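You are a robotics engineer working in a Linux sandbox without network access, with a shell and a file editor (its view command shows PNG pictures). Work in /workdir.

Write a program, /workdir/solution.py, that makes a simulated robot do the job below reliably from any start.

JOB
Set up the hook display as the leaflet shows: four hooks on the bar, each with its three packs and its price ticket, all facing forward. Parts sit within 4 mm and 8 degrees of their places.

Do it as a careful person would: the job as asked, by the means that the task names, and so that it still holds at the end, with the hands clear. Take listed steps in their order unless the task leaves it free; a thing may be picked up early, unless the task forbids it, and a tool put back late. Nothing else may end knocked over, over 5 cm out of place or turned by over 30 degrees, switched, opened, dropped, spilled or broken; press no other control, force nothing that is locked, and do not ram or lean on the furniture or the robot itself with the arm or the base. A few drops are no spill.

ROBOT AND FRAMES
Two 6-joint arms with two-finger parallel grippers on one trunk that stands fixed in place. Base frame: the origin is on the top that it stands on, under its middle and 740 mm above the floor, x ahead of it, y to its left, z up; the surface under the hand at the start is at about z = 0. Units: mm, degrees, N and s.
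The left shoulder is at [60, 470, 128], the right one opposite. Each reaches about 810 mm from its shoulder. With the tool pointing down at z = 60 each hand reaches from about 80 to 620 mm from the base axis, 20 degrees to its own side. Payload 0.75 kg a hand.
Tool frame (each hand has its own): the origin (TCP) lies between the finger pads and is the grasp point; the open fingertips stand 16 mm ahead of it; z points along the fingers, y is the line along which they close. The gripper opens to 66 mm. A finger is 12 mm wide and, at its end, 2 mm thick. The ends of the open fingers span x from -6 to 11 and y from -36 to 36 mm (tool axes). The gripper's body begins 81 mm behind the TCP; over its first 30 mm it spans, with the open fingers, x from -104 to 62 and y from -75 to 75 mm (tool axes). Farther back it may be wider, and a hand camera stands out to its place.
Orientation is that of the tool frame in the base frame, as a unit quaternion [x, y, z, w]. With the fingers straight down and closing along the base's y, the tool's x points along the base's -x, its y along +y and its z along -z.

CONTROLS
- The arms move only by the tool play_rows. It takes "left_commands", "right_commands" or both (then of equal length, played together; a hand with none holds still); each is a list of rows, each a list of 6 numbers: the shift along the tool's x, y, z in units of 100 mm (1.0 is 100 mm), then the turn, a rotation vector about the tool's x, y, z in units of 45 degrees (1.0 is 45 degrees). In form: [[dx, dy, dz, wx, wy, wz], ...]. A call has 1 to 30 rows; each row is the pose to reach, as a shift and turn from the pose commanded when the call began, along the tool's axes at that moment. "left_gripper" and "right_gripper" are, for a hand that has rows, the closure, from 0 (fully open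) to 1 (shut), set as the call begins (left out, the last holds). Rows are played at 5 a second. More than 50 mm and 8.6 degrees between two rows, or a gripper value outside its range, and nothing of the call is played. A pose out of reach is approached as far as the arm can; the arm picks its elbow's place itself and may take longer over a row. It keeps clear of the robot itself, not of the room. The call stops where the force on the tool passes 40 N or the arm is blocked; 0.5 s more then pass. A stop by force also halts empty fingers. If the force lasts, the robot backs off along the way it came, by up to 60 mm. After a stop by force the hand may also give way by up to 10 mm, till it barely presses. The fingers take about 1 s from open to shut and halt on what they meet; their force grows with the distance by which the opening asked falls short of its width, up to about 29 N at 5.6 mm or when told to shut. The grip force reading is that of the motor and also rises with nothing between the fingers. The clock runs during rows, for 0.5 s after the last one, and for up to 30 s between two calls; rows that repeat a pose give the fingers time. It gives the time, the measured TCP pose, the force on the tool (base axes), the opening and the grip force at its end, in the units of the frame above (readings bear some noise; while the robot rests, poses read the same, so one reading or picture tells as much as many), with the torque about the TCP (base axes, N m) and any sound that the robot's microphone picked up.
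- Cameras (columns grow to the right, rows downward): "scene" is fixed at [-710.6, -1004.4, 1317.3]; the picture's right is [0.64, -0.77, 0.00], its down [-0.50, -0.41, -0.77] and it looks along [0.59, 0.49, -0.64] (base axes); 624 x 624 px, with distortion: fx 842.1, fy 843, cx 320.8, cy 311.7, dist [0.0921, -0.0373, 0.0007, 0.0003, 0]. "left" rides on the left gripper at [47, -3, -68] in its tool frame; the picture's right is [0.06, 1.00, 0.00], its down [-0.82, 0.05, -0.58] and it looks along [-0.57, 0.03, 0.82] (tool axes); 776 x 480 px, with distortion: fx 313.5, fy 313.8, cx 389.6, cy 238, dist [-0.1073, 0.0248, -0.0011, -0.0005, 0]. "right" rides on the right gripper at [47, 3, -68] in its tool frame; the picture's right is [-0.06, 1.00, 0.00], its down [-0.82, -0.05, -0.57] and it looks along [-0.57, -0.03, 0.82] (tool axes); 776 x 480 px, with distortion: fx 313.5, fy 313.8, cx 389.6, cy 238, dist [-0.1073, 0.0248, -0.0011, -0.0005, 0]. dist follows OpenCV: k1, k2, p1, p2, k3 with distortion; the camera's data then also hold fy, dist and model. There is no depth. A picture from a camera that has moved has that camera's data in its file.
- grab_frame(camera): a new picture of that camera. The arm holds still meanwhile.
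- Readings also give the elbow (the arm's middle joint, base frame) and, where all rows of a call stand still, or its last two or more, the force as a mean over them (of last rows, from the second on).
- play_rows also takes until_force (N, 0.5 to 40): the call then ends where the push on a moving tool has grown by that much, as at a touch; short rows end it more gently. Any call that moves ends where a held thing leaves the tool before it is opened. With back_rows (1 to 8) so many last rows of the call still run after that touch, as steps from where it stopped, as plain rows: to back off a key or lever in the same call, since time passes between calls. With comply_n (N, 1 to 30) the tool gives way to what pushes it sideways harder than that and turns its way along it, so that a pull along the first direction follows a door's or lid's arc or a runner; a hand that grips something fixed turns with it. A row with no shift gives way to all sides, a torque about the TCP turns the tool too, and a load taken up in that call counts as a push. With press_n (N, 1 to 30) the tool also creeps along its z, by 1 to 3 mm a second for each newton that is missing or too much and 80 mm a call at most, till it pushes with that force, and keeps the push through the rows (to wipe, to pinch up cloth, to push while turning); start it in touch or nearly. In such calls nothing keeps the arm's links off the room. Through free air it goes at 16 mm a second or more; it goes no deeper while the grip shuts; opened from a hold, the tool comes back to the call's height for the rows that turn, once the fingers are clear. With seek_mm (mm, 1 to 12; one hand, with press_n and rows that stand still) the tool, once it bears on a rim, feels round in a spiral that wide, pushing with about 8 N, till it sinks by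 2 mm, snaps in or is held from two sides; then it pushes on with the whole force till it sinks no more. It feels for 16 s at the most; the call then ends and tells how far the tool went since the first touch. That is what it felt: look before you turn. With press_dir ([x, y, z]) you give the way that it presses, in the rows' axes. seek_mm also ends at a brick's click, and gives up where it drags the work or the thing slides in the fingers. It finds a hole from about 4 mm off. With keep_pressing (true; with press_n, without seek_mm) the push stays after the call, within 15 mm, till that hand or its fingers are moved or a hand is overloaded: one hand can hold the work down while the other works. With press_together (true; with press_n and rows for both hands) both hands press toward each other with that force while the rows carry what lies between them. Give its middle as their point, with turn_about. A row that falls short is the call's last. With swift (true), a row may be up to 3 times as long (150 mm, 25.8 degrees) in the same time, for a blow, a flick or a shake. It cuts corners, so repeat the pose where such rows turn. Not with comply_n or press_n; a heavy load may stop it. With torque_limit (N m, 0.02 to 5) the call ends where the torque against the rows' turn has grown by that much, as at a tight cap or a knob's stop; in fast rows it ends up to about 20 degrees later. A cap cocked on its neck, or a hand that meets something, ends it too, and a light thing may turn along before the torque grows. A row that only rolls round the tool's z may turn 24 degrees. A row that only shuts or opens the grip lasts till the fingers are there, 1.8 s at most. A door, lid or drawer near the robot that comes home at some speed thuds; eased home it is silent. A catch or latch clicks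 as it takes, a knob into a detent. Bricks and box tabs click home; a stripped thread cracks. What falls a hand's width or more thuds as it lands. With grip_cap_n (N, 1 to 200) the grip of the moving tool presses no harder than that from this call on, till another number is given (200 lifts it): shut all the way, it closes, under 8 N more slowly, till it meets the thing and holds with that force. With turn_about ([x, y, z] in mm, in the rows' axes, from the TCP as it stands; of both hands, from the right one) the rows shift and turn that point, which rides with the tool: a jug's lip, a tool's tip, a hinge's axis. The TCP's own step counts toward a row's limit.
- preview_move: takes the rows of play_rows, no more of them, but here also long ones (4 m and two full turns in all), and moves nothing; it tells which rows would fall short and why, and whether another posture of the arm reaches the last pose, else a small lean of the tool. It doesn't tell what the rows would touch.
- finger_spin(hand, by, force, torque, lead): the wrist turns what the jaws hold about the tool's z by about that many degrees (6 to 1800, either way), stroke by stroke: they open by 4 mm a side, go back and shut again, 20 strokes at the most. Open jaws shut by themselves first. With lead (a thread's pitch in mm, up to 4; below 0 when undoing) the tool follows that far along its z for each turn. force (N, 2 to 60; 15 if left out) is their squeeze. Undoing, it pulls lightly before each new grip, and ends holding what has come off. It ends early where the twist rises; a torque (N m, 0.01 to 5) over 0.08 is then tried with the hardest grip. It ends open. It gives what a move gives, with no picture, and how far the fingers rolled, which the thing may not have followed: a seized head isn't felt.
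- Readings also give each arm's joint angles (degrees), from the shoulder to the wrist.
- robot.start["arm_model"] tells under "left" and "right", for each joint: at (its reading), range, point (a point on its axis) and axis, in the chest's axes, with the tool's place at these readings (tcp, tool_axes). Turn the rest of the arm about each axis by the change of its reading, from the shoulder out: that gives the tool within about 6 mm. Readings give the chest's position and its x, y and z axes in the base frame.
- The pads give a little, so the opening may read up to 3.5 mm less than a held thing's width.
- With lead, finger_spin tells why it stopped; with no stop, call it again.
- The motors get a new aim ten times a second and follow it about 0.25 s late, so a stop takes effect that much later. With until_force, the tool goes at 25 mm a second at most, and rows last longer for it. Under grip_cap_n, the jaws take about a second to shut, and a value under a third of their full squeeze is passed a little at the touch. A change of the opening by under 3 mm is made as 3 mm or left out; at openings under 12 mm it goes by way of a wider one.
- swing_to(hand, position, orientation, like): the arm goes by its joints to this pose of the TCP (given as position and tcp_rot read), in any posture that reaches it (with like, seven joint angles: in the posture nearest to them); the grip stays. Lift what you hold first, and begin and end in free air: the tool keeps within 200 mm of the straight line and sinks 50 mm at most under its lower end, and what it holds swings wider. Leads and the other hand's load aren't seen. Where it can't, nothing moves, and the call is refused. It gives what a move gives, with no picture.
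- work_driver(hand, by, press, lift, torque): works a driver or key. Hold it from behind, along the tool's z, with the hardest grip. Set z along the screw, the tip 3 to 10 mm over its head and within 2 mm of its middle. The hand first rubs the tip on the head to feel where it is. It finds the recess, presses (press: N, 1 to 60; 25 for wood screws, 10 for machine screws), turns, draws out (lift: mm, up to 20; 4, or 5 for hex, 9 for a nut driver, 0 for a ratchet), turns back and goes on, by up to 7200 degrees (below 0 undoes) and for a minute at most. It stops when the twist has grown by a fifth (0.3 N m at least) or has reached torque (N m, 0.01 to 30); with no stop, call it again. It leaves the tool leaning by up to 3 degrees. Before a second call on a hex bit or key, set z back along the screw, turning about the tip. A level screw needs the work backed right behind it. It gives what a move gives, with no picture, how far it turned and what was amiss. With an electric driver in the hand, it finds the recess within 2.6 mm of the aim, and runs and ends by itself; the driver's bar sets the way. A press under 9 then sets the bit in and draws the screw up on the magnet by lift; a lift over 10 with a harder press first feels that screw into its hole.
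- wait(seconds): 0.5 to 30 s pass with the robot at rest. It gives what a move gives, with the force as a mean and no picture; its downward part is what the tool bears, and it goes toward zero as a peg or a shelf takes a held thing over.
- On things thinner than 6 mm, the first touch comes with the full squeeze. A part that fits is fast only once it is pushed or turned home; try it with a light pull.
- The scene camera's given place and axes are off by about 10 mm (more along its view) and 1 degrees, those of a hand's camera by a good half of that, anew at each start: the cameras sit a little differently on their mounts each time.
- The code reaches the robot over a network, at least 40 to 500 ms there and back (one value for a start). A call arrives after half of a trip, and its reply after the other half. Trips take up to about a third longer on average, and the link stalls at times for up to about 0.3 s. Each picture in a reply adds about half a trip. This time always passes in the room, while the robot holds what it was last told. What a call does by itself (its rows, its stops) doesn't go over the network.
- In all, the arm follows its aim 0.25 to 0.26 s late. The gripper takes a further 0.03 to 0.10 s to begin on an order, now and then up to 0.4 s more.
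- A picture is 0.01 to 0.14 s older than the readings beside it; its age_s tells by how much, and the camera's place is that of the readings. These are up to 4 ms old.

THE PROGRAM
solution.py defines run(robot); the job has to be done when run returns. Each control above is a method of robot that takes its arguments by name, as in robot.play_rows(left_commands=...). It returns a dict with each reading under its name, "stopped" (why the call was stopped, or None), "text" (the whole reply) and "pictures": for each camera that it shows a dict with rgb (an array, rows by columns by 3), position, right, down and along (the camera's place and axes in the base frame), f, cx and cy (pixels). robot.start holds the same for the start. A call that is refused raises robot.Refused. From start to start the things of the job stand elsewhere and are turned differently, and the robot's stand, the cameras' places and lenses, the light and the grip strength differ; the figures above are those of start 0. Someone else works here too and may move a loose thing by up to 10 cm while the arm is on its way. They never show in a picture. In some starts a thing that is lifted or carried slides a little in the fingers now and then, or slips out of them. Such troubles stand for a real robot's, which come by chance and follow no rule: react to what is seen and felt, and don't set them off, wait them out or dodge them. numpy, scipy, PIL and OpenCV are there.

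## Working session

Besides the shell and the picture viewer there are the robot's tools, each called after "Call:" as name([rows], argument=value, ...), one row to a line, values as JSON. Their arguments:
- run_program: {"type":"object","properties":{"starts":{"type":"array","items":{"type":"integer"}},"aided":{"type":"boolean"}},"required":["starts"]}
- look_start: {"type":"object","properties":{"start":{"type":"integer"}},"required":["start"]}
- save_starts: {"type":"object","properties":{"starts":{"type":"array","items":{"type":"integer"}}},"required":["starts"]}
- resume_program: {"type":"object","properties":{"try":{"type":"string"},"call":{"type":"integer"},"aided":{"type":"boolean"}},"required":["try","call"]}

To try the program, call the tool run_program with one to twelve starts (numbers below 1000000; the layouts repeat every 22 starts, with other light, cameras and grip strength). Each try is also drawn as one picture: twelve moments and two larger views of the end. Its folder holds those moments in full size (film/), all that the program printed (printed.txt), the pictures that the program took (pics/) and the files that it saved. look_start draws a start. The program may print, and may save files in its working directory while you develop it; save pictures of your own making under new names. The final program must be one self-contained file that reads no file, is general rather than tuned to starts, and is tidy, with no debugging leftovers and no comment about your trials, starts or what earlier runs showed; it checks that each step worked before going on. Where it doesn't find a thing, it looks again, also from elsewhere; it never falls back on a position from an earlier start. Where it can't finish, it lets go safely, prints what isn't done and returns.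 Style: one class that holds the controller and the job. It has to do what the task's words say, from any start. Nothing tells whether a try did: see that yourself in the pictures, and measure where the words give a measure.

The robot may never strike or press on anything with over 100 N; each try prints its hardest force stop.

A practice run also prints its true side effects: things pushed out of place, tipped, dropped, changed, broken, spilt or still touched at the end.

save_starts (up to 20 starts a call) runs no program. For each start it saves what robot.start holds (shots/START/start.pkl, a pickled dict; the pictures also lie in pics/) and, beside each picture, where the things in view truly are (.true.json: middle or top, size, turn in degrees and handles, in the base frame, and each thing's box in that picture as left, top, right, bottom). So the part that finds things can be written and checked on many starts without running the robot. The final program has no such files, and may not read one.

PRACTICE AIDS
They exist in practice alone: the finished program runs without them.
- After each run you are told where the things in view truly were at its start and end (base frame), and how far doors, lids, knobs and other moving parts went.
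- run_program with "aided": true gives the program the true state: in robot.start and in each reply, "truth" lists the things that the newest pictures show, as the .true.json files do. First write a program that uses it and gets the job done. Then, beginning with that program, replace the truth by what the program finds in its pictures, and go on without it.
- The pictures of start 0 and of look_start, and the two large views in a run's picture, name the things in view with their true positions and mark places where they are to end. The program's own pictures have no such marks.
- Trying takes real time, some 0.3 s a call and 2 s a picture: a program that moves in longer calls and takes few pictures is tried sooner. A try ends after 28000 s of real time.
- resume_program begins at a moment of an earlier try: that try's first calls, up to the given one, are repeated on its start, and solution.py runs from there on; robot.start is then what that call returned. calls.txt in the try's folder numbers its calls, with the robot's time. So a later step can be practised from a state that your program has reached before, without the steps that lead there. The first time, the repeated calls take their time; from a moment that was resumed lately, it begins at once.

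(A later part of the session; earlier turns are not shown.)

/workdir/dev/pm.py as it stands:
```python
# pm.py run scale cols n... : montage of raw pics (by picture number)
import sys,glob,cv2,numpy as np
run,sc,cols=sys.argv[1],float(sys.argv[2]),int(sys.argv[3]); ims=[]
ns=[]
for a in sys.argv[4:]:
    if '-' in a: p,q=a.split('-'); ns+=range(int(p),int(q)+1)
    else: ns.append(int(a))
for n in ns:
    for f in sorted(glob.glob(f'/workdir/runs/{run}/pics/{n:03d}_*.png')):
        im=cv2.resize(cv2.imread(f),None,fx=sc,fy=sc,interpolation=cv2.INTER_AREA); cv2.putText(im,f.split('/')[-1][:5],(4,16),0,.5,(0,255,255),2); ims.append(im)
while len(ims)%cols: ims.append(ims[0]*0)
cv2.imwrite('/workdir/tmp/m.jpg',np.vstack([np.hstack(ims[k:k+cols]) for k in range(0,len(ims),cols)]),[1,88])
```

View /workdir/tmp/m.jpg

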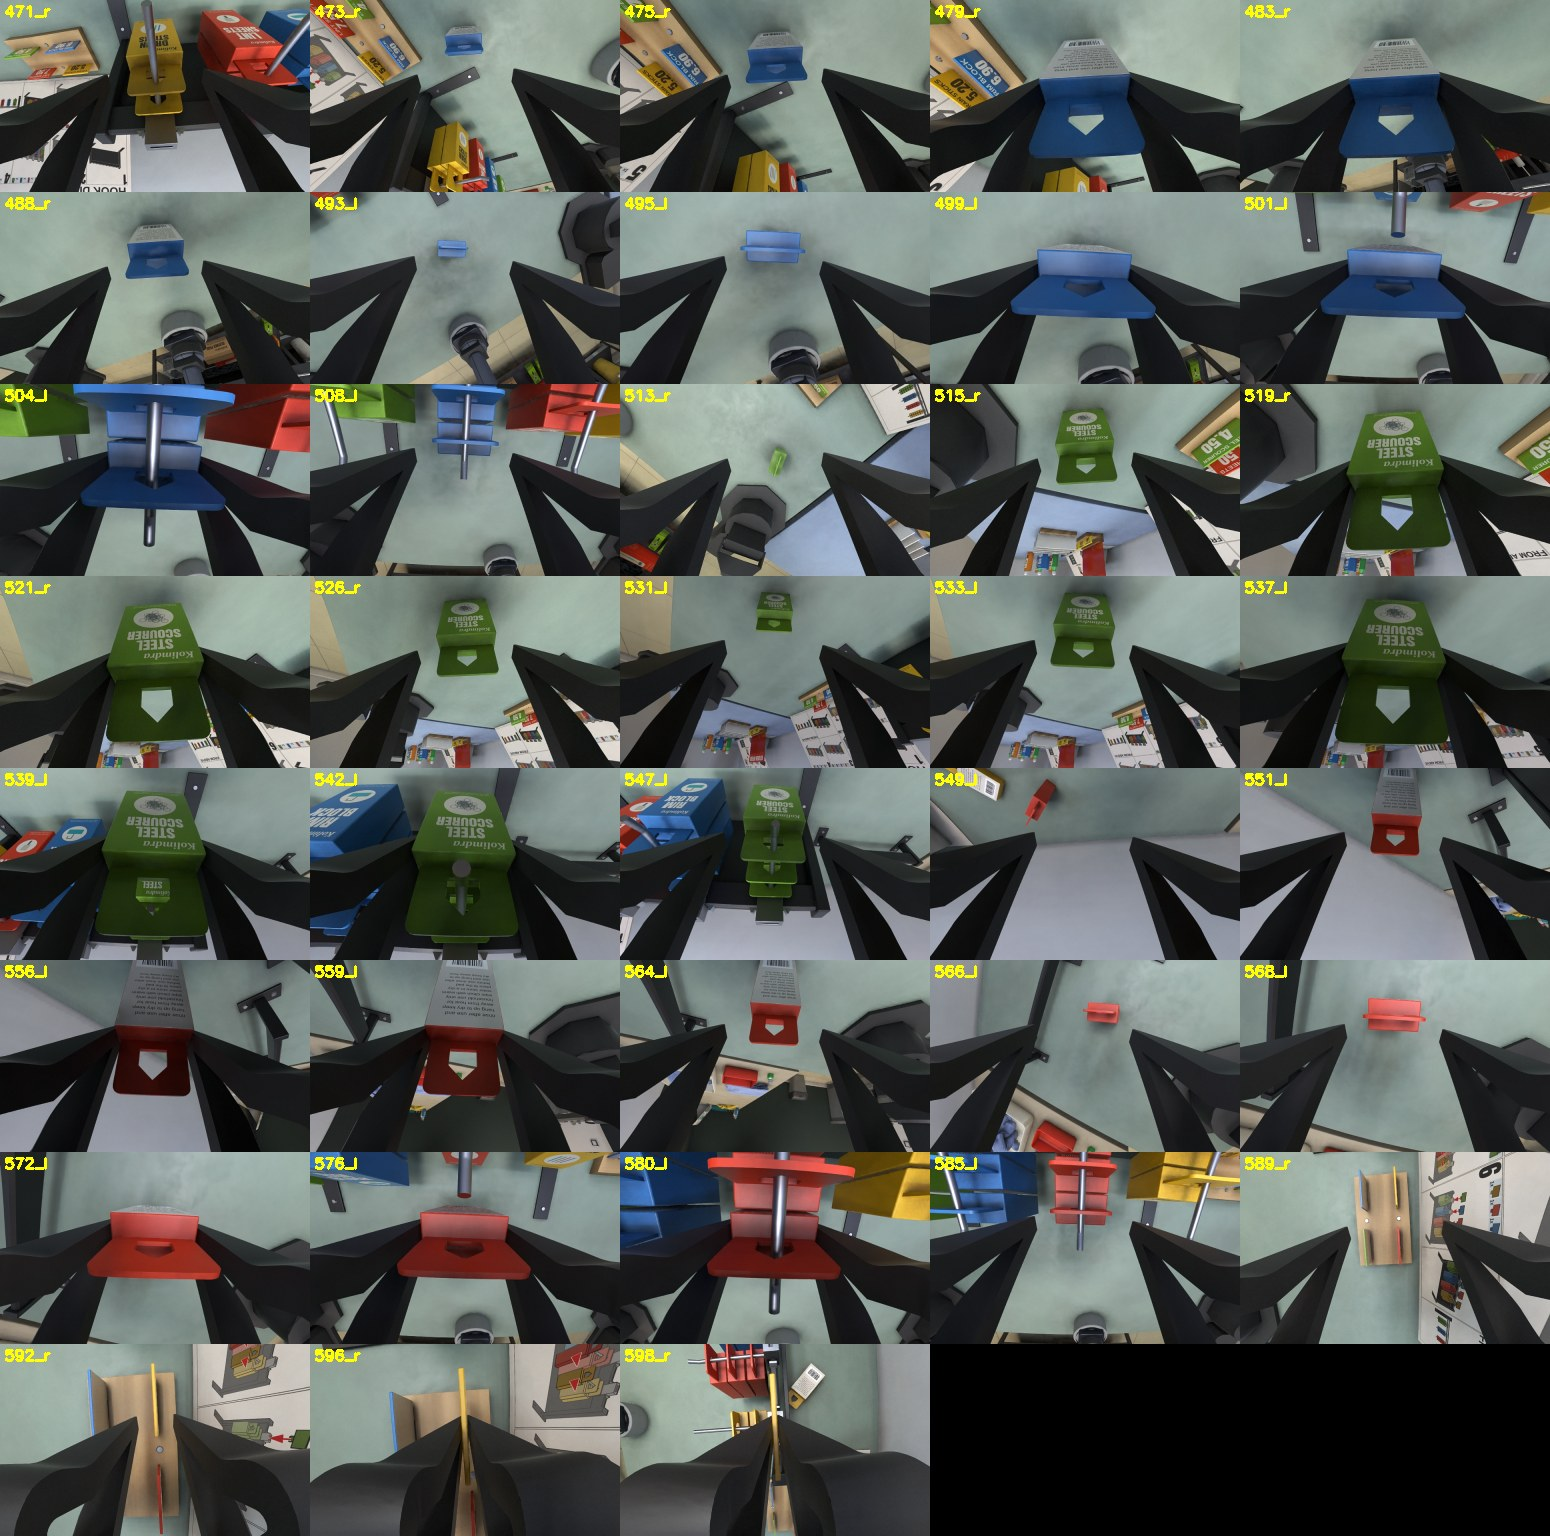

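```bash
cd /workdir && grep -n wait runs/033_start65/calls.txt; ls runs/033_start65/pics/*.png | sed 's|runs/033_start65/pics/||g' | awk -F_ '$1<300' | tr '\n' ' ' | sed 's/.png//g; s/_left/l/g; s/_right/r/g'; cat src/e_plan.py
```

```text
83:83 299.6 s wait
000l 000r 000_scene 003l 009r 013l 016l 019l 022l 025l 031r 034r 037r 040r 045l 048l 050l 053l 055l 058l 061l 068l 073l 076l 082l 085l 091l 095r 099r 110r 112r 114r 120l 123l 127l 130l 132l 137l 141l 145l 148l 152l 156l 160l 167l 170l 175l 178l 183l 187l 190l 194l 197l 200l 204l 213l 217l 221l 225l 229l 234l 241r 244r 248r 251r 254r 262r 265r 271l 273l 278l 280l 286l 291l 293l 295l 299l 

# ------------------------------------------------------------------------------------- planning

class Station:
    """A place where a part is taken up, put down or handed over, with the part's poses on the way there."""

    def __init__(self, shape, way, bodies, slot=None, cost=0, taking=None):
        self.shape, self.way, self.bodies, self.slot, self.cost = shape, way, bodies, slot, cost
        self.taking = taking  # the other hand's move
        self.strain, self.access = functools.cache(self.strain), functools.cache(self.access)

    def rooms(self):
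        """The surroundings, and the part by itself."""
        return Room(self.bodies), Room([Body(self.shape, self.way[-1])])

    def strain(self, arm, grip):
        """A quick measure of how near the arm would come to its limits."""
        ends = [arm.joints(at @ grip.tool) for at in (self.way[0], self.way[-1])]
        slack, elbow = min(map(arm.slack, ends)), min(joints[2] for joints in ends)
        return max(1 - slack / 14, 0) + max(2 - elbow / 18, 0) ** 2 if slack > -6 else np.inf

    def access(self, arm, grip, needed=2.0):
        """What the lack of room costs, and the tool's pose from which the open hand comes in."""
        tool = self.way[-1] @ grip.tool
        held = self.sweep(arm, [at @ grip.tool for at in self.way[::-1]], grip.width, self.rooms[0], needed)
        if held >= 0:
            for far, back in itertools.product((48, 28), (-tool[:3, 2], unit(Z - tool[:3, 2]), Z)):
                outside = shifted(tool, back * far)
                empty = self.sweep(arm, [tool, outside], grip.opening, self.rooms[0], needed)
                if empty >= 0 and self.frees([tool, outside], grip.opening, needed):
                    return 2.5 * (1 - min(held, empty)) ** 2 + (48 - far) / 40, outside
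        return np.inf, None

    def way_in(self, arm, grip):
        """That pose, or None; once the move is under way, less room will do."""
        return next((outside for needed in (2.0, -1.0)
                     if (outside := self.access(arm, grip, needed)[1]) is not None), None)

    def frees(self, tools, width, needed):
        """Whether the open hand passes the part along some poses."""
        return all(self.rooms[1].clear(hand(tool, width), needed) for tool in stepped(tools, 10))

    def admits(self, arm, tool):
        """Whether the arm, from its elbow to the middle line of its hand, fits at a pose."""
        return (arm.slack(arm.joints(tool) * [1, 1, 1, 1, 1, 0]) > -4
                and self.rooms[0].clear([(SPINE, tool)] + arm.links(tool, 0)[3:], -1))

    def rate(self, arm, grip):
        """A measure, in mm, of the room that a grip leaves; below zero where there is none."""
        tool, least, lacking = self.way[-1] @ grip.tool, 13.0, 0.0
        for at in (tool, self.way[0] @ grip.tool, shifted(tool, tool[:3, 2] * -28)):
            if grip.skew > grip.hold.skew or lacking < -40 or not self.admits(arm, at):
                return -np.inf
            links, slack = arm.links(at, grip.opening), arm.slack(arm.joints(arm.reading_for(at)))
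            gaps = [distance for distance, _ in self.rooms[0].gaps(links, 13)] + [4 * slack - 3]
            if at is tool:
                gaps += [4 * distance - 5 for distance, body in self.rooms[1].gaps(links[:3], 4.5) if body]
            least, lacking = min(least, *gaps), lacking + sum(min(distance, 0) for distance in gaps)
        return least + 0.3 * lacking - 0.1 * grip.skew

    def polish(self, arm, grip, step, dice):
        """The rating of the best grip found within some degrees of a given one, and that grip."""
        best = self.rate(arm, grip)
        for _ in range(25):
            tried = grip.hold.grip(np.clip(grip.shares + dice.normal(size=3) * step / 25, 0, 1),
                                   turn(dice.normal(size=3) * step) @ grip.tool[:3, :3])
            if (worth := self.rate(arm, tried)) > best:
                best, grip = worth, tried
        return best, grip

    def improvise(self, arm, holds, dice):
        """Searches all ways to pinch the part for those that leave an arm the most room."""
        found = []
        for axes in Rotation.random(9000, rng=dice).as_matrix():
            hold, shares = holds[dice.integers(len(holds))], dice.uniform(size=3)
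            if len(found) < 2400 and self.way[-1][2, :3] @ axes[:, 2] < 0 and \
                    self.admits(arm, self.way[-1] @ hold.grip(shares, axes).tool):
                grips = [hold.grip(shares, axes @ turn(Z * roll)) for roll in range(0, 360, 20)]
                found += [(self.rate(arm, grip), grip) for grip in grips]
        for count, step in ((24, 7), (12, 4), (6, 2.5), (6, 1.2)):
            found = [self.polish(arm, grip, step, dice)
                     for worth, grip in sorted(found, key=lambda entry: -entry[0])[:count] if worth > -np.inf]
        return [grip for worth, grip in found if worth > -2]

    @staticmethod
    def sweep(arm, tools, width, room, needed):
        """The room that the arm has along some poses: 1 is ample, below 0 too little."""
        least, before = 11.0, None
        for tool in stepped(tools, 17):
            joints = arm.reach(tool, needed)
            if joints is None or before is not None and abs(joints - before).max() > 20:
                return -1
            least, before = room.clearance(arm.links(tool, width), least), joints
            if least < needed:
                return -1
        return (least - needed) / (11 - needed)


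def way_up(part, bodies):
    """The poses by which a part comes free of some bodies, from the last one back to where it is;
    None if it is caught in the stand."""
    if part.slot:
        way = part.slot.way()
        return [shifted(part.pose, (at - way[-1])[:3, 3]) for at in way]
    room = Room(bodies)
    needed = min(room.clearance([(part.shape, part.pose)], 5) - 1.5, 3)
    sideways = [turn(Z * (bearing(part.pose[:3, 0]) + a)) @ X * far
                for far in (40, 80, 130) for a in (0, 180, 45, -45, 90, -90, 135, -135)]
    for steps in [[Z * 25]] + [[step + Z * 25, step + Z * 9, (unit(step) + Z) * 9] for step in sideways]:
        way = [shifted(part.pose, step) for step in steps] + [part.pose]
        if all(room.clear([(part.shape, at)], needed + 0.5 * min(at[2, 3] - part.pose[2, 3], 6))
               for at in stepped(way, 8)[:-1]):
            return way
    way = [shifted(part.pose, Z * 25), part.pose]
    return None if any(body.shape is STAND for _, body in room.gaps([(part.shape, way[0])], 0) if body) else way


Move = collections.namedtuple('Move', 'cost arm part grip stations')  # the first station is its goal


def feasible(moves, most=None, spent=frozenset()):
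    """Yields the moves that can be made, with their full cost, roughly from the cheapest on. It tries
    so many at the most, and none whose goal is spent."""
    bounds = [move.cost + sum(s.strain(move.arm, move.grip) for s in move.stations) for move in moves]
    for k in itertools.islice((k for k in np.argsort(bounds) if spent.isdisjoint(moves[k].stations)), most):
        move, cost = moves[k], bounds[k]
        for station in move.stations:
            if cost < np.inf:
                cost += station.access(move.arm, move.grip)[0]
        if cost < np.inf:
            yield move._replace(cost=cost)


def cheapest(moves, among=8):
    return min(itertools.islice(feasible(moves), among), key=lambda move: move.cost, default=None)


def travel_length(a, b):
    """About how far the hand goes between two sets of joint angles."""
    return np.linalg.norm((a - b) * [9, 9, 7, 4, 5, 4], axis=-1)


def detours(arm, start, goal, dice):
    """Joint angles by way of which a route may lead."""
    nodes = []
    for end in (start, goal):
        tool = arm.frames(end)[5]
        inward = unit((arm.shoulder - tool[:3, 3]) * [1, 1, 0])
        steps = [Z * up + back for up in (50, 110, 170) for back in (0, 70 * inward)]
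        steps += [-70 * X, -70 * X + 90 * Z, -80 * tool[:3, 2]]
        nodes += [arm.joints(shifted(tool, step)) for step in steps]
        nodes += [end - [0, back, 0, 0, 0, 0] for back in (12, 30)]
    for share in dice.uniform(size=30):
        nodes.append(np.clip(start + (goal - start) * share + dice.normal(size=6) * [18, 12, 16, 20, 18, 25]
                             - [0, 18, 0, 0, 0, 0], *arm.limits.T))
    return [joints for joints in nodes if arm.slack(joints) >= 0]


def height(placed):
    """How high the hand and its load are, up to where nothing is in their way."""
    return min(lowest(placed[:-4]), HEADROOM)


def escape(arm, joints, room, dice, margin, climb):
    """Joint angles that lead in small steps out of a tight place, always toward more room."""
    def cramp(tool):
        joints = arm.joints(tool)
        slack, placed = arm.slack(joints), arm.laden(joints)
        if slack < min(arm.slack(path[0]), 0) or abs(joints - path[-1]).max() > 15:
            return np.inf
        return sum((24 - distance) ** 4 for distance, _ in room.gaps(placed, 24)) / 2000 - climb * height(placed)

    path, step = [joints], np.r_[Z, 0, 0, 0]
    for _ in range(24):
        tool, placed = arm.frames(path[-1])[5], arm.laden(path[-1])
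        if room.clear(placed, margin) and (climb < 0.2 or height(placed) == HEADROOM):
            break
        for scatter in (0.8, 0.4, 0.2):
            steps = unit(np.vstack([step, step + dice.normal(size=(12, 6)) * scatter]))
            tools = [nudged(tool, step * [14, 14, 14, 3, 3, 3], tool[:3, 3]) for step in steps]
            best = np.argmin(cramps := [cramp(at) for at in tools])
            step = steps[best]
        if cramps[best] < cramp(tool):
            path.append(arm.joints(tools[best]))
    return path


def connect(arm, start, goal, room, dice, margin):
    """Joint angles that lead to a goal clear of everything, and above the loose things if that can
    be; None if none are found."""
    def passable(i, j):
        count = int(lengths[i, j] / (1.5 * margin)) + 1
        for share in sorted(np.arange(1, count + 1) / count, key=lambda s: s * 7.3 % 1):
            joints = nodes[i] + (nodes[j] - nodes[i]) * share
            placed = arm.laden(joints)
            needed = min(margin, *(at_ends - 1.5 + 0.1 * travel_length(joints, nodes[:2])))
            if height(placed) < min(heights[i], heights[j]) - 12 or not room.clear(placed, needed):
                return False
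        return True

    nodes = np.array([start, goal] + detours(arm, start, goal, dice))
    placings = [arm.laden(joints) for joints in nodes]
    at_ends = np.array([room.clearance(placed, 30) for placed in placings[:2]])
    keep = [k for k, placed in enumerate(placings) if k < 2 or room.clear(placed, margin)]
    nodes, heights = nodes[keep], np.array([height(placings[k]) for k in keep])
    places = np.array([placings[k][-5][1][:2, 3] for k in keep])
    low = np.minimum((HEADROOM - heights) / 40, 2)
    lengths = travel_length(nodes[:, None], nodes[None])
    costs = lengths + 90 + 1.5 * (low[:, None] + low) * np.linalg.norm(places[:, None] - places, axis=2)
    checked = set()
    for _ in range(60):
        previous = dijkstra(costs, indices=1, return_predecessors=True)[1]
        if previous[0] < 0:
            break
        path = [0]
        while path[-1] != 1:
            path.append(previous[path[-1]])
        for i, j in zip(path, path[1:]):
            if (i, j) not in checked and not passable(i, j):
                costs[i, j] = costs[j, i] = np.inf
                break
            checked.add((i, j))
        else:
            return list(nodes[path[1:]])
    return None


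def route(arm, start, goal, room, dice):
    """The same, begun and ended in small steps where there is little room."""
    for margin, climb in ((20, 0.05), (12, 0.1), (20, 0.3), (12, 0.3), (6, 0.3)):
        out, back = (escape(arm, end, room, dice, 9 + 30 * climb, climb) for end in (start, goal))
        middle = connect(arm, out[-1], back[-1], room, dice, margin)
        if middle is not None:
            return out[1:] + middle + back[-2::-1]
    return None
```

```bash
cd /workdir && cat src/b_things.py
```

```text
# --------------------------------------------------------------------------------------- things

COLOURS = ('green', 'blue', 'red', 'yellow')  # from left to right on the leaflet
NOTCHES = (135, 45, -45, -135)  # along the bar, from its middle
PACK_SIZES = {'green': (50, 104), 'blue': (46, 124), 'red': (44, 134), 'yellow': (48, 114)}
HUES = {  # middle and span of the hue; least saturation where it is vivid, and where it has a sheen
    'green': (85, 24, 0.33, 0.24), 'blue': (213, 16, 0.23, 0.19),
    'red': (5, 16, 0.33, 0.24), 'yellow': (45, 11, 0.5, 0.3)}
TABLE_COLOUR = np.array([0.89, 1, 0.95])  # red, green and blue
PACK_PLACES = (17, 45, 73)  # of each pack's middle, in front of its hook's plate
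HALF_TURN = pose(rotation=turn(Z * 180))
HEADSTAND = pose(Z * 33, turn(X * 180))  # of a ticket: its card stays where it is
TOLERANCE = (4, 8)  # mm and degrees
BAR_TOP = 205.0
FIRM = 2  # grips that cost less than this are good enough to fit a part
HEADROOM = 150.0  # no loose thing is as tall as this
HANG = 21.3  # from the middle of the prong down to the carton that hangs on it
PLATE = 8.2  # from the middle of a hook's head to its front
PRONG = np.array([(-PLATE, 0, -17.2), (-96.7, 0, -14.3), (-108.3, 0, -9.6)])  # root, bend and tip


def on_prong(ahead):
    """The middle of the prong, so far in front of the plate."""
    return PRONG[0] + unit(PRONG[1] - PRONG[0]) * ahead


def stand_shape():
    """Origin: on the table under the middle of the bar."""
    top = BAR_TOP
    solids = [prism([(-5, 173), (5, 173), (5, top - 3), (2.5, top), (-2.5, top), (-5, top - 3)], 1, -190.5, 190.5),
              block((13, 18), (-190.5, 190.5), (2.5, 182.4))]
    for s in (1, -1):
        solids += [block((-9.7, 20), (s * 190.5, s * 205.5), (2.5, 208.1)),
                   block((-135.5, 35.4), (s * 183, s * 213.6), (0, 2.5))]
        solids += [prism([(y + s * 16.9, top), (y + s * 24, top), (y + s * 21.5, top + 4.9),
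                          (y + s * 19.4, top + 4.9)], 0, -5, 5) for y in NOTCHES]
    return Shape(solids, 1.0, may_graze=True)


def rail_shape():
    solids = [block((-5, 5), (-120.5, 120.5), (43, 71.8))]
    for s in (1, -1):
        solids += [block((-7.7, 7.7), (s * 120.5, s * 129.6), (2.5, 78)),
                   block((-30.3, 30.3), (s * 112.8, s * 137.1), (0, 2.5))]
    return Shape(solids, 1.5, may_graze=True)


def leaflet_shape():
    """Origin: the middle of its lower edge. Only its front is used to find it."""
    shape = Shape([prism([(0, 2), (190, 0), (152, 264)], 1, -215, 215)], 1.5)
    shape.real &= shape.points @ (264, 0, -152) < 1
    return shape


def hook_shape():
    """Origin: the middle of the seat that rests on the bar."""
    wide = (-15, 15)
    return Shape([block((-PLATE, -5.5), wide, (-30, 0)),
                  prism([(5.5, 0), (PLATE, 0), (PLATE, -16.2), (7.3, -16.2), (5.5, -13.7)], 1, *wide),
                  block((-PLATE, -2), wide, (0, 16)), block((2, PLATE), wide, (0, 16)),
                  block((-2, 2), (10.7, 15), (0, 16)), block((-2, 2), (-15, -10.7), (0, 16)),
                  block((-2, 2), (-10.7, 10.7), (0, 2)),
                  rod(PRONG[0], PRONG[1] - X / 2, 2.5), rod(PRONG[1], PRONG[2], 2.5)], 0.7)


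def pack_shape(width, height):
    """Origin: the middle of the carton's top, where the tab with the hole stands."""
    solids = [block((-13, 13), (-width / 2, width / 2), (32.3 - height, 0)), block((-1, 1), (-8, 8), (0, 6))]
    for s in (1, -1):
        solids += [block((-1, 1), (s * 8, s * (width / 2 - 2)), (0, 32.3)),
                   prism([(0, 25), (s * 8, 17), (s * 8, 32.3), (0, 32.3)], 0, -1, 1)]
    return Shape(solids, 0.8)


def ticket_shape():
    """Origin: the middle of the card's lower edge, where the stem begins."""
    return Shape([block((-1.5, 1.5), (-31, 31), (0, 33)), block((-1.5, 1.5), (-10, 10), (-13, 0))], 0.7)


def finger_shape(side):
    """One finger in tool axes, with its pad at y = 0."""
    rings = np.array([[(-2.5, 0, 16), (7.5, 0, 16), (7.5, 1.5, 16), (-2.5, 1.5, 16)],
                      [(-14.8, 3.4, -18.5), (14.1, 3.8, -18.5), (14.4, 16.9, -18.5), (-14.8, 16.9, -18.5)],
                      [(-28, 6, -54), (28, 5, -54), (28, 26, -54), (-28, 26, -54)],
                      [(-24, 6, -81), (24, 5, -81), (24, 28, -81), (-24, 28, -81)]]) * [1, side, 1]
    shape = Shape([Solid(a, b) for a, b in zip(rings, rings[1:])], 0.5, may_graze=True)
    shape.real &= shape.points[:, 2] > -17
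    return shape


def fingers(width):
    return [(FINGERS[side], pose(Y * side * width / 2)) for side in (1, -1)]


def hand(tool, width):
    return [(shape, tool @ at) for shape, at in fingers(width)] + [(HAND, tool)]


STAND, HOOK = stand_shape(), hook_shape()
RACK = Shape([block((-50, 50), (-85, 85), (0, 15.7))], 1, may_graze=True)
FIXTURES = {  # each with the place, from the stand, near which it is looked for, and how widely
    'rail': (rail_shape(), (50, 385, 0), 6), 'rack': (RACK, (5, -365, 0), 6),
    'leaflet': (leaflet_shape(), (85, -410, 0), 18)}
RACK_SOCKETS = [(x, y, 17) for x in (-28, 28) for y in (-48, 48)]
TABLE = np.array([(-500, -650), (300, 650)])  # its corners, from the stand
DISPLAY = Shape([block((-112, 10), (-162, 162), (60, 225))], 4)  # the space that hooks and packs will fill
WALL = Shape([block((300, 340), (-900, 900), (0, 700))], 50)
MAST = Shape([rod((-10, 0, 0), (-10, 0, 95), 58), rod((0, 0, 80), (-170, 0, 640), 42)], 6)
SOCKET = Shape([rod((0, 0, 0), (0, 0, 14), 112), rod((0, 0, 0), (0, 0, 170), 74),
                block((-190, 0), (-70, 70), (0, 60))], 6)
SELF_GUARD = Shape([rod((0, 0, 0), (0, 0, 90), 118)], 6)  # where the robot does not let its own hand go
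NEIGHBOURS = Shape([block((-420, 300), y, (0, z)) for y, z in (((655, 700), 45), ((695, 1100), 130),
                                                               ((-800, -655), 30), ((-1100, -800), 300))], 25)
FINGERTIP = np.array([2.5, 0, 16])  # its middle, in tool axes
FINGERS = {side: finger_shape(side) for side in (1, -1)}
YOKE = Shape([block((-26, 26), (-77, 77), (-108, -80))], 4)
HAND = Shape(YOKE.solids + [block((-40, 38), (-28, 28), (-100, -81)), block((36, 66), (-15, 15), (-96, -63)),
                            block((-107, -36), (-26, 26), (-146, -96)), block((-41, 22), (-28, 28), (-140, -100))], 4)
SPINE = Shape([block((-3, 3), (-3, 3), (-200, 10))], 4)  # the hand's middle line
WRIST = Shape([block((-41, 19), (-30, 30), (22, 62)), block((-20, 20), (-32, 32), (-26, 22))], 4)
CUFF = Shape([block((-23, 23), (-43, 27), (-113, -42)), block((-22, 22), (-28, 28), (-42, 20))], 4)
FOREARM = Shape([block((-18, 18), (-18, 18), (40, 187)), block((-32, 32), (-42, 42), (-30, 40))], 4)
UPPER_ARM = Shape([rod((0, 0, 140), (0, 0, 320), 42)], 8)


class Grip:
    """A way to hold a part: the tool's pose in the part's frame, and the width between the pads.
    Fingers that meet the part askew may turn it square as they close, which gives the other pose."""

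    def __init__(self, tip, axes, width, cost, skew=(0, 0, 0), hold=None, shares=None):
        self.hold, self.shares = hold, shares  # what it was made from, unless it is a usual one
        self.tool = pose(tip - axes @ FINGERTIP, axes)
        self.other = nudged(self.tool, np.r_[0, 0, 0, skew], tip)
        self.skew, self.cost = np.linalg.norm(skew), cost
        slant = math.radians(min(self.skew, 60))
        self.width = width / math.cos(slant) + 14 * math.tan(slant)
        self.opening = min(self.width + (22 if cost < FIRM else 13), 66)
        self.least = max(width - 4.5, 0.3 * width)  # below this reading the fingers are empty

    def suits(self, other):
        """Whether one hand can hold the part in this way while the other holds it in that."""
        room = Room([Body(*link) for link in hand(shifted(self.tool, Z * 1000), self.opening)])
        return room.clear(hand(shifted(other.tool, Z * 1000), other.opening), 9)

    def closed(self, miss, width):
        """The grip as it is once the fingers, which missed their aim a little, have shut to a width."""
        grip = copy.copy(self)
        if width < (self.least + self.width) / 2:
            grip.tool, grip.other = self.other, self.tool
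        grip.tool, grip.width = grip.tool @ inverse(pose(miss[:3, 3] * [1, 0, 1], turn(turn_of(miss) * Y))), width
        return grip

    def slid(self, width):
        """The grip once the part has slid so far that the fingers hold a narrower piece of it."""
        grip = copy.copy(self)
        grip.width, grip.least, grip.cost = width, max(width - 3, 0.3 * width), FIRM
        return grip


def fan(centre, depth, closing, width, cost, angles, straight=-Z):
    """Grips that close along one axis and come from several directions, the camera either side."""
    grips = []
    for a, side in itertools.product(angles, (1, -1)):
        approach = turn(closing * -a) @ straight
        axes = np.array([np.cross(closing * side, approach), closing * side, approach]).T
        grips.append(Grip(centre + approach * depth, axes, width, cost + 0.2 * (side < 0) + min(abs(a - 10), 90) / 60))
    return grips


class Hold(collections.namedtuple('Hold', 'low high normal width skew')):
    """Two opposite faces, or a rod along x if there is no normal, that fingers can pinch: the box
    where their tips may be, and how far askew they may come."""

    def grip(self, shares, axes):
        closing = axes[:, 1]
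        if self.normal is None:
            tip, normal = self.low + (self.high - self.low) * shares[0] + 4 * axes[:, 2], unit(closing * [0, 1, 1])
        else:
            tip, normal = self.low + np.subtract(self.high, self.low) * shares, self.normal * np.sign(closing @ self.normal)
        skew = angle(closing, normal)
        return Grip(tip, axes, self.width, FIRM + 0.5 + skew / 20, unit(np.cross(closing, normal)) * skew, self, shares)


class Kind:
    """A kind of part: its looks, the ways it rests (the usual first) and the ways to hold it, the point
    of it that matters in fitting it, and the play (mm and degrees) that it has once it is fitted."""

    def __init__(self, name, colour, shape, rests, grips, holds, *, squeezes, point, play):
        self.name, self.colour, self.shape, self.holds = name, colour, shape, holds
        self.squeezes, self.point, self.play = squeezes, np.array(point, float), np.array(play)
        self.rests = np.array([grounded(shape, turn(Y * pitch) @ turn(X * roll)) for roll, pitch in rests])
        self.skin, self.normals = shape.skin(500)
        self.printed = np.zeros(len(self.skin), bool)
        real = np.flatnonzero(shape.real)
        self.sample = real[np.argsort(shape.rank[real])[:300 if colour is None else 130]]
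        room = Room([Body(shape, pose(Z * 1000))])
        self.grips = [grip for grip in grips if room.clear(hand(shifted(grip.tool, Z * 1000), grip.opening), 4)]
        self.firm = [grip for grip in self.grips if grip.cost < FIRM]

    def squeeze(self, grip):
        """How hard the fingers may press: one force for a thin wall, one for anything else."""
        return self.squeezes[bool(grip.width > 6)]

    def __str__(self):
        return ' '.join(filter(None, (self.colour, self.name)))


def hook_kind():
    around = range(-180, 180, 15)
    grips = (fan((0, 0, 12), 5.5, Y, 30, 0, range(-20, 56, 5)) + fan((0, 0, 5), 3, Y, 30, 0.5, around)
             + fan((0, 0, 6), 5, X, 2 * PLATE, 1, around))
    for a in range(0, 360, 30):
        grips += fan(on_prong(30), 6, turn(X * a) @ Y, 5.2, 2.5, (-30, 0, 30), turn(X * a) @ -Z)
    holds = [Hold((-3, 0, -9), (3, 0, 9), Y, 30, 14), Hold((0, -7, -9), (0, 7, 9), X, 2 * PLATE, 40),
             Hold(on_prong(12), PRONG[1], None, 5.2, 55), Hold(PRONG[1], PRONG[1:].mean(0), None, 5.2, 45)]
    return Kind('hook', None, HOOK, [(0, -8.7), (0, 0), (90, 0), (-90, 0), (180, -13), (0, 48), (0, 90)], grips, holds,
                squeezes=(200, 200), point=(0, 0, -12), play=(0.5, 2, 0.2, 0.3, 0.8, 1))


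def pack_kind(colour):
    width, height = PACK_SIZES[colour]
    around, half = range(-120, 121, 15), width / 2
    grips = (fan((0, 0, -6), 8, Y, width, 0.3, range(-40, 41, 5)) + fan((0, 0, -16), 6, Y, width, 0, around)
             + fan((0, 0, -14), 8, X, 26, 1, around))
    for side in (1, -1):
        grips += fan((0, side * (half - 9), 26), 7, X, 2, 3, range(-60, 61, 15))
        grips += fan((0, side * (half - 10), -16), 6, X, 26, 1.2, [side * a for a in range(45, 121, 15)])
    holds = [Hold((0, 9 - half, 8), (0, half - 9, 25), X, 2, 52), Hold((-5, 0, 42 - height), (5, 0, -9), Y, width, 12),
             Hold((0, 13 - half, 42 - height), (0, half - 13, -9), X, 26, 25)]
    kind = Kind('pack', colour, pack_shape(width, height), [(0, 0), (0, 90), (90, 0)], grips, holds,
                squeezes=(18, 12), point=Z * HANG, play=(3, 2, 0.6, 2, 0.6, 2))
    kind.printed = (abs(kind.normals[:, 0]) > 0.9) & (kind.skin[:, 2] < 0)
    return kind


def ticket_kind(colour):
    grips = [grip for y in (0, -17, 17) for grip in fan((0, y, 17), 8, X, 3, abs(y) / 40, range(-60, 61, 10))]
    for y, side, a in itertools.product((-22, 22), (1, -1), range(-60, 61, 15)):
        depth = (1.3 - 5 * abs(math.sin(math.radians(a)))) / math.cos(math.radians(a))
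        grips += fan((0, y, 16.5), depth, Z, 33, 3 + abs(a) / 40, [a], X * side)
    for side in (1, -1):
        grips += fan((0, side * 21, 13), 6, X, 3, 2.5, range(side * 90, side * 226, side * 15))
    holds = [Hold((0, -24, 6), (0, 24, 27), X, 3, 15)]
    kind = Kind('ticket', colour, ticket_shape(), [(0, 90), (0, 0), (90, 0), (180, 0)], grips, holds,
                squeezes=(200, 7), point=(0, 0, -13), play=(0.6, 1.5, 0.4, 0.6, 2, 2))
    kind.printed = (abs(kind.normals[:, 0]) > 0.9) & (kind.skin[:, 2] > 0)
    return kind


HOOKS = hook_kind()
PACKS = {colour: pack_kind(colour) for colour in COLOURS}
TICKETS = {colour: ticket_kind(colour) for colour in COLOURS}
COUNTS = {HOOKS: 4, **{kind: 3 for kind in PACKS.values()}, **{kind: 1 for kind in TICKETS.values()}}


class Part(Body):
    """A hook, pack or ticket."""

    def __init__(self, kind, at):
        super().__init__(kind.shape, at)
        self.kind = kind
        self.slot = None  # its place on the display, once it is there
        self.front = 0.0  # evidence that the printed front is where its pose says
        self.nearest = np.inf  # distance of the picture that its pose comes from
        self.seen = -1  # number of the last picture that showed it
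        self.doubt_left = 1.0  # falls as pictures bear it out
        self.reachable = False  # known to stay within reach while the display fills
        self.grips = []  # those found for where it is now, beyond the usual ones
        self.snags = []  # grips that failed there
        self.looks, self.moves, self.searches, self.failures = 0, 0, 0, 0

    def surroundings(self):
        """Some points just off its surface."""
        return apply(self.pose, (self.kind.skin + 2 * self.kind.normals)[::len(self.kind.skin) // 12])

    def shows_face(self, camera, least=0.35):
        """Whether a camera at some pose sees its front or back, rather than its edge."""
        return abs(unit(camera[:3, 3] - self.middle) @ self.pose[:3, 0]) > least

    def leave(self, slot):
        """Notes that it was put down, in a slot or on the table."""
        self.slot, self.nearest, self.reachable = slot, np.inf, False
        self.grips, self.snags, self.searches = [], [], 0
        self.moves += 1
        if slot:
            slot.part = self
            slot.sightings.clear()

    def question(self):
        """Has it looked at again before it is believed."""
        self.doubt_left, self.looks = 0.5, 0

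    def misgiving(self, grip):
        """What a grip costs for being like those that failed."""
        return sum(3 * max((np.sum(grip.tool[:3, :3] * snag.tool[:3, :3]) - 1) / 2, 0) ** 8 for snag in self.snags)

    @property
    def placed(self):
        return self.slot is not None and self.slot.kind is self.kind and self.pose[0, 0] > 0

    @property
    def trusted(self):
        return self.doubt_left < 0.25 or self.looks > 4

    @property
    def unsure(self):
        return not self.trusted or self.kind.colour is not None and self.front < 0.6 and self.looks < 4


class Slot:
    """A place on the display. Those of packs and tickets belong to that of a hook."""

    def __init__(self, kind, place, name, hook=None):
        self.kind, self.name, self.hook = kind, name, hook
        self.place = np.array(place, float)  # for a hook on the table, else on the hook
        self.part = None
        self.sightings = collections.deque(maxlen=5)  # the part's poses in the latest good pictures
        self.failures, self.adjustments = 0, 0

    @property
    def filled(self):
        return self.part is not None and self.part.placed

    @property
    def nominal(self):
        return pose(self.place + (self.hook.place if self.hook else 0))

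    def rest(self):
        """The pose in which its part comes to rest, on its hook as that now hangs."""
        if self.hook is None:
            return pose(self.place + (-0.4, 0, 0), turn(Y * -1.9))
        at = (self.hook.part.pose if self.hook.part else self.hook.rest()) @ pose(self.place)
        return pose(np.r_[self.nominal[0, 3], at[1:3, 3]]) if self.kind.name == 'pack' else at

    def way(self):
        """The poses that a part passes on its way in."""
        if self.hook is None:
            return [pose(self.place + step) for step in ((-24, 0, 25), (-0.5, 0, 22), (0, 0, 0))]
        if self.kind.name == 'ticket':
            return [self.rest() @ pose(Z * rise) for rise in (30, 18, 0)]
        tip, bend = apply(self.hook.part.pose if self.hook.part else self.hook.rest(), [PRONG[2], PRONG[1]])
        end = self.rest()[:3, 3]
        return [pose(point) for point in (tip - (20, 0, 13), tip - Z * 13, bend - Z * 14, end + Z * 6, end + Z * 2)]

    def record(self, at):
        """Notes a pose in which its part was seen. One unlike those before calls for more looks."""
        self.sightings.append(at)
        if np.linalg.norm((difference(at, self.nominal, self.kind.shape.middle) - self.error())[:3]) > 3.5:
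            self.part.question()

    def error(self):
        """Shift and turn of its part from where it belongs, as the latest pictures agree on it."""
        return np.median([difference(at, self.nominal, self.kind.shape.middle)
                          for at in self.sightings or [self.part.pose]], axis=0)

    @property
    def done(self):
        return self.filled and (np.linalg.norm(self.error().reshape(2, 3), axis=1) < TOLERANCE).all()

    def astray(self, covered):
        """Whether its part should be set right. Until it is covered by what comes after it, that
        is so when it is near the limits; a hook has to leave most of the tolerance to its packs."""
        error = self.error()
        if self.kind is HOOKS:
            return error[2] > 1 or not covered and abs(error[1]) > 1.1
        if self.kind.name == 'pack':
            foremost = self.place[0] <= on_prong(PACK_PLACES[-1])[0]
            return abs(error[0]) > (2.7 if covered or foremost else 1.7) or abs(error[5]) > TOLERANCE[1] - 1
        return error[2] > 3 or np.linalg.norm(error[3:]) > TOLERANCE[1] - 0.5


def display_slots(origin):
    """All places in the leaflet's steps: hooks, three rounds of packs, tickets."""
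    hooks = [Slot(HOOKS, origin + (0, y, BAR_TOP), f'hook {k + 1}') for k, y in enumerate(NOTCHES)]
    steps = [[Slot(PACKS[colour], on_prong(ahead) - Z * HANG, f'{colour} pack {k + 1}', hook)
              for colour, hook in zip(COLOURS, hooks)] for k, ahead in enumerate(PACK_PLACES)]
    tickets = [Slot(TICKETS[colour], (0, 0, 16), f'{colour} ticket', hook) for colour, hook in zip(COLOURS, hooks)]
    return [hooks] + steps + [tickets]
```

```bash
cd /workdir && cat src/b_arm.py
```

```text
# ----------------------------------------------------------------------------------------- arms

class Estimate:
    """Unknown numbers that are learnt from linear measurements (a Kalman filter)."""

    def __init__(self, value, spread):
        self.value, self.doubt = np.array(value, float), np.diag(np.square(spread, dtype=float))

    def learn(self, slopes, measured, noise):
        gain = np.linalg.solve(slopes @ self.doubt @ slopes.T + noise, slopes @ self.doubt).T
        self.value = self.value + gain @ (measured - slopes @ self.value)
        self.doubt = self.doubt - gain @ slopes @ self.doubt


def camera_pose(picture):
    """The pose of a hand's camera, turned so that its picture is upright."""
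    axes = np.array([picture['right'], picture['down'], picture['along']]).T * [-1, -1, 1]
    return pose(picture['position'], Rotation.from_matrix(axes).as_matrix())


class Arm:
    """What is known of one arm: kinematics, errors of its readings, friction, camera and load.

    Its joints are waist, shoulder, elbow, forearm roll, wrist pitch and wrist roll.
    """

    def __init__(self, name, start):
        model = start['arm_model'][name]
        chest = np.array(start['chest position'])
        self.name = name
        self.shoulder, elbow, wrist = np.array(model['point'])[[1, 3, 5]] + chest
        self.side = np.sign(self.shoulder[1])
        self.upper, self.fore = np.linalg.norm(elbow - self.shoulder), np.linalg.norm(wrist - elbow)
        self.hand = np.linalg.norm(model['tcp'] + chest - wrist)
        self.note(start)
        crook = self.angles[1] - model['at'][1]
        self.limits = (np.array(model['range'], float)[[0, 1, 3, 4, 5, 6]] + [11, -11]
                       + np.array([0, crook, -crook, 0, 0, 0])[:, None])
        self.limits[1, 1] += 8
        self.limits[2, 0], self.limits[4, 0] = 15, 14
        self.errors = Estimate(np.zeros(21), [1, 1, 1.5, 3, 3, 3, 0.5, 0.5, 0.5,
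                                              3, 3, 3, 0.6, 0.6, 0.6, 7, 7, 3, 0.3, 0.3, 0.3])
        self.residue = np.zeros(6), np.zeros(6)
        self.lag = Estimate(np.r_[np.zeros(6), 0, 1, 0.5, 0.5, 0.2, 0, 0.28, 0.18, 0.4, 0.1, 0.1, 0.27,
                                  0, 0.44, 0, 0.1, 0, 0, np.zeros(6)],
                            np.repeat([0.15, 0.2, 0.08, 0.05, 0], 6))
        self.lose_aim()
        self.stated_mount = inverse(self.read) @ camera_pose(start['pictures'][name])
        self.mount = self.stated_mount
        self.gains = View(start['pictures'][name]).white_balance()
        self.parked = self.joints(pose((260, self.side * 480, 330), pointing(0, 10)))
        self.away = False  # from that parking place
        self.view = None  # its latest picture
        self.load, self.grip = None, None  # the part that it holds, and how

    def note(self, reply):
        self.read = pose(reply[self.name + '_position'],
                         Rotation.from_quat(reply[self.name + '_tcp_rot']).as_matrix())
        self.width = reply[self.name + '_gripper_width']

    def joints(self, tool):
        """Joint angles with the elbow up and the wrist bent down; out of reach, a straight arm."""
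        wrist = tool[:3, 3] - tool[:3, 2] * self.hand - self.shoulder
        cosine = (wrist @ wrist - self.upper ** 2 - self.fore ** 2) / (2 * self.upper * self.fore)
        bend = math.acos(min(max(cosine, -1), 1))
        waist = math.atan2(wrist[1], wrist[0])
        lean = (math.atan2(math.hypot(wrist[0], wrist[1]), wrist[2])
                - math.atan2(self.fore * math.sin(bend), self.upper + self.fore * math.cos(bend)))
        cw, sw, cp, sp = math.cos(waist), math.sin(waist), math.cos(lean + bend), math.sin(lean + bend)
        local = np.array([[cp * cw, cp * sw, -sp], [-sw, cw, 0], [sp * cw, sp * sw, cp]]) @ tool[:3, :3]
        return np.degrees([waist, lean, bend, math.atan2(local[1, 2], local[0, 2]),
                           math.acos(min(max(local[2, 2], -1), 1)), math.atan2(local[2, 1], -local[2, 0])])

    def frames(self, joints):
        """The pose of each link, at its near end, and that of the tool."""
        frames, at = [], pose(self.shoulder)
        for axis, by, length in zip(JOINT_AXES, joints, (0, self.upper, self.fore, 0, self.hand, 0)):
            frames.append(at @ pose(rotation=turn(axis * by)))
            at = shifted(frames[-1], frames[-1][:3, 2] * length)
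        return np.array(frames)

    def slack(self, joints):
        """Degrees to the nearest end of a joint's range."""
        return min((joints - self.limits[:, 0]).min(), (self.limits[:, 1] - joints).min())

    def levers(self, joints):
        """How the tool moves for a degree of each joint, and a measure of each joint's load."""
        frames = self.frames(joints)
        points, axes = frames[:, :3, 3], np.einsum('kij,kj->ki', frames[:, :3, :3], JOINT_AXES)
        masses = np.array([(points[1] + points[2]) / 2, (points[2] + points[4]) / 2, (points[4] + points[5]) / 2])
        carried = np.array([[1, 1, 1], [1, 1, 1], [0, 1, 1], [0, 0, 1], [0, 0, 1], [0, 0, 0]])
        moments = np.cross(carried @ masses - carried.sum(1)[:, None] * points, -Z)
        return (np.vstack([np.radians(np.cross(axes, points[5] - points)).T, axes.T]),
                (moments * axes).sum(1) / [800, 800, 400, 100, 100, 100])

    def error_slopes(self, read):
        """How joint offsets, sag, and offsets of tool and base would move the tool."""
        levers, loads = self.levers(self.joints(read))
        return np.hstack([levers, (levers * loads)[:, [1, 2, 4]], np.kron(np.eye(2), read[:3, :3]),
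                          leverage(read[:3, 3] - self.shoulder)])

    def error(self, read):
        joints, rest = self.residue
        fading = np.exp(-np.sum((self.joints(read) - joints) ** 2) / (2 * 35 ** 2))
        return self.error_slopes(read) @ self.errors.value + rest * fading

    def truly(self, read):
        return nudged(read, self.error(read), read[:3, 3])

    def reading_for(self, tool):
        read = tool
        for _ in range(3):
            read = nudged(tool, -self.error(read), tool[:3, 3])
        return read

    @property
    def tool(self):
        return self.truly(self.read)

    @property
    def angles(self):
        return self.joints(self.read)

    def calibrate(self, tool, doubt):
        """Learns from the tool's true pose, as a picture showed it."""
        slopes, measured = self.error_slopes(self.read), difference(tool, self.read)
        self.errors.learn(slopes, measured, 4 * doubt + np.diag([0.8] * 3 + [0.15] * 3) ** 2)
        self.residue = self.angles, measured - slopes @ self.errors.value

    def lag_slopes(self, joints, ways):
        """Terms of the angle between each joint and its command after a move these ways: offset,
        sag, friction, and friction under load."""
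        loads = self.levers(joints)[1]
        return np.hstack([np.diag(term) for term in (np.ones(6), loads, -ways, -ways * abs(loads))])

    def command(self, joints, ways):
        """The pose to command so that the joints, in spite of sag and friction, get there."""
        return self.frames(joints - self.lag_slopes(joints, ways) @ self.lag.value[:-6])[5]

    def learn_lag(self, ways):
        """Learns those terms from where a move ended, and the error of the commanded pose as tracked here."""
        joints = self.angles
        levers, surprise = self.levers(joints)[0], difference(self.command(joints, ways), self.aim)
        slopes = np.hstack([levers @ self.lag_slopes(joints, ways), leverage(self.read[:3, 3] - self.aim_pivot)])
        rounding = np.diag([0.3] * 3 + [0.06] * 3) ** 2
        stray = levers.T @ np.linalg.solve(levers @ levers.T + 20 * rounding, surprise)
        noise = np.where(ways != 0, 0.18, 0.8) ** 2 * (1 + (stray / 0.5) ** 2)
        self.lag.doubt[:6, :6] += np.eye(6) * 0.02 ** 2
        self.lag.learn(slopes, slopes @ self.lag.value + surprise, levers * noise @ levers.T + rounding)
        self.aim = nudged(self.aim, self.lag.value[-6:], self.aim_pivot)
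        self.lag.value[-6:] = 0

    def lose_aim(self):
        """Guesses the commanded pose anew, as at the start or after a call was cut short."""
        self.aim_pivot = self.read[:3, 3]
        self.lag.doubt[-6:], self.lag.doubt[:, -6:] = 0, 0
        self.lag.doubt[-6:, -6:] = np.diag([4, 4, 5, 0.7, 0.7, 0.5]) ** 2
        self.aim = self.command(self.angles, np.zeros(6))

    def reach(self, tool, slack=-1.0):
        """The joint readings that bring the tool truly to a pose, or None."""
        joints = self.joints(self.reading_for(tool))
        return joints if self.slack(joints) >= slack else None

    def links(self, tool, width):
        """The shapes of the fingers and of the hand, then of the four links behind it, with their poses."""
        return hand(tool, width) + list(zip((WRIST, CUFF, FOREARM, UPPER_ARM), self.frames(self.joints(tool))[4:0:-1]))

    def laden(self, joints):
        """The same at some joint readings, with the fingers as they are now, led by the load."""
        tool = self.truly(self.frames(joints)[5])
        load = [(self.load.shape, tool @ inverse(self.grip.tool))] if self.load else []
        return load + self.links(tool, self.width)

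    def riders(self):
        """What the camera sees of its own hand, with poses in the camera's frame."""
        return [(shape, inverse(self.mount) @ at) for shape, at in fingers(self.width) + [(YOKE, np.eye(4))]]

    def bodies(self):
        return [Body(*link) for link in self.laden(self.angles)]
```

```bash
cd /workdir && python dev/pm.py 033_start65 0.5 4 45-120
```

```text
(no output)
```

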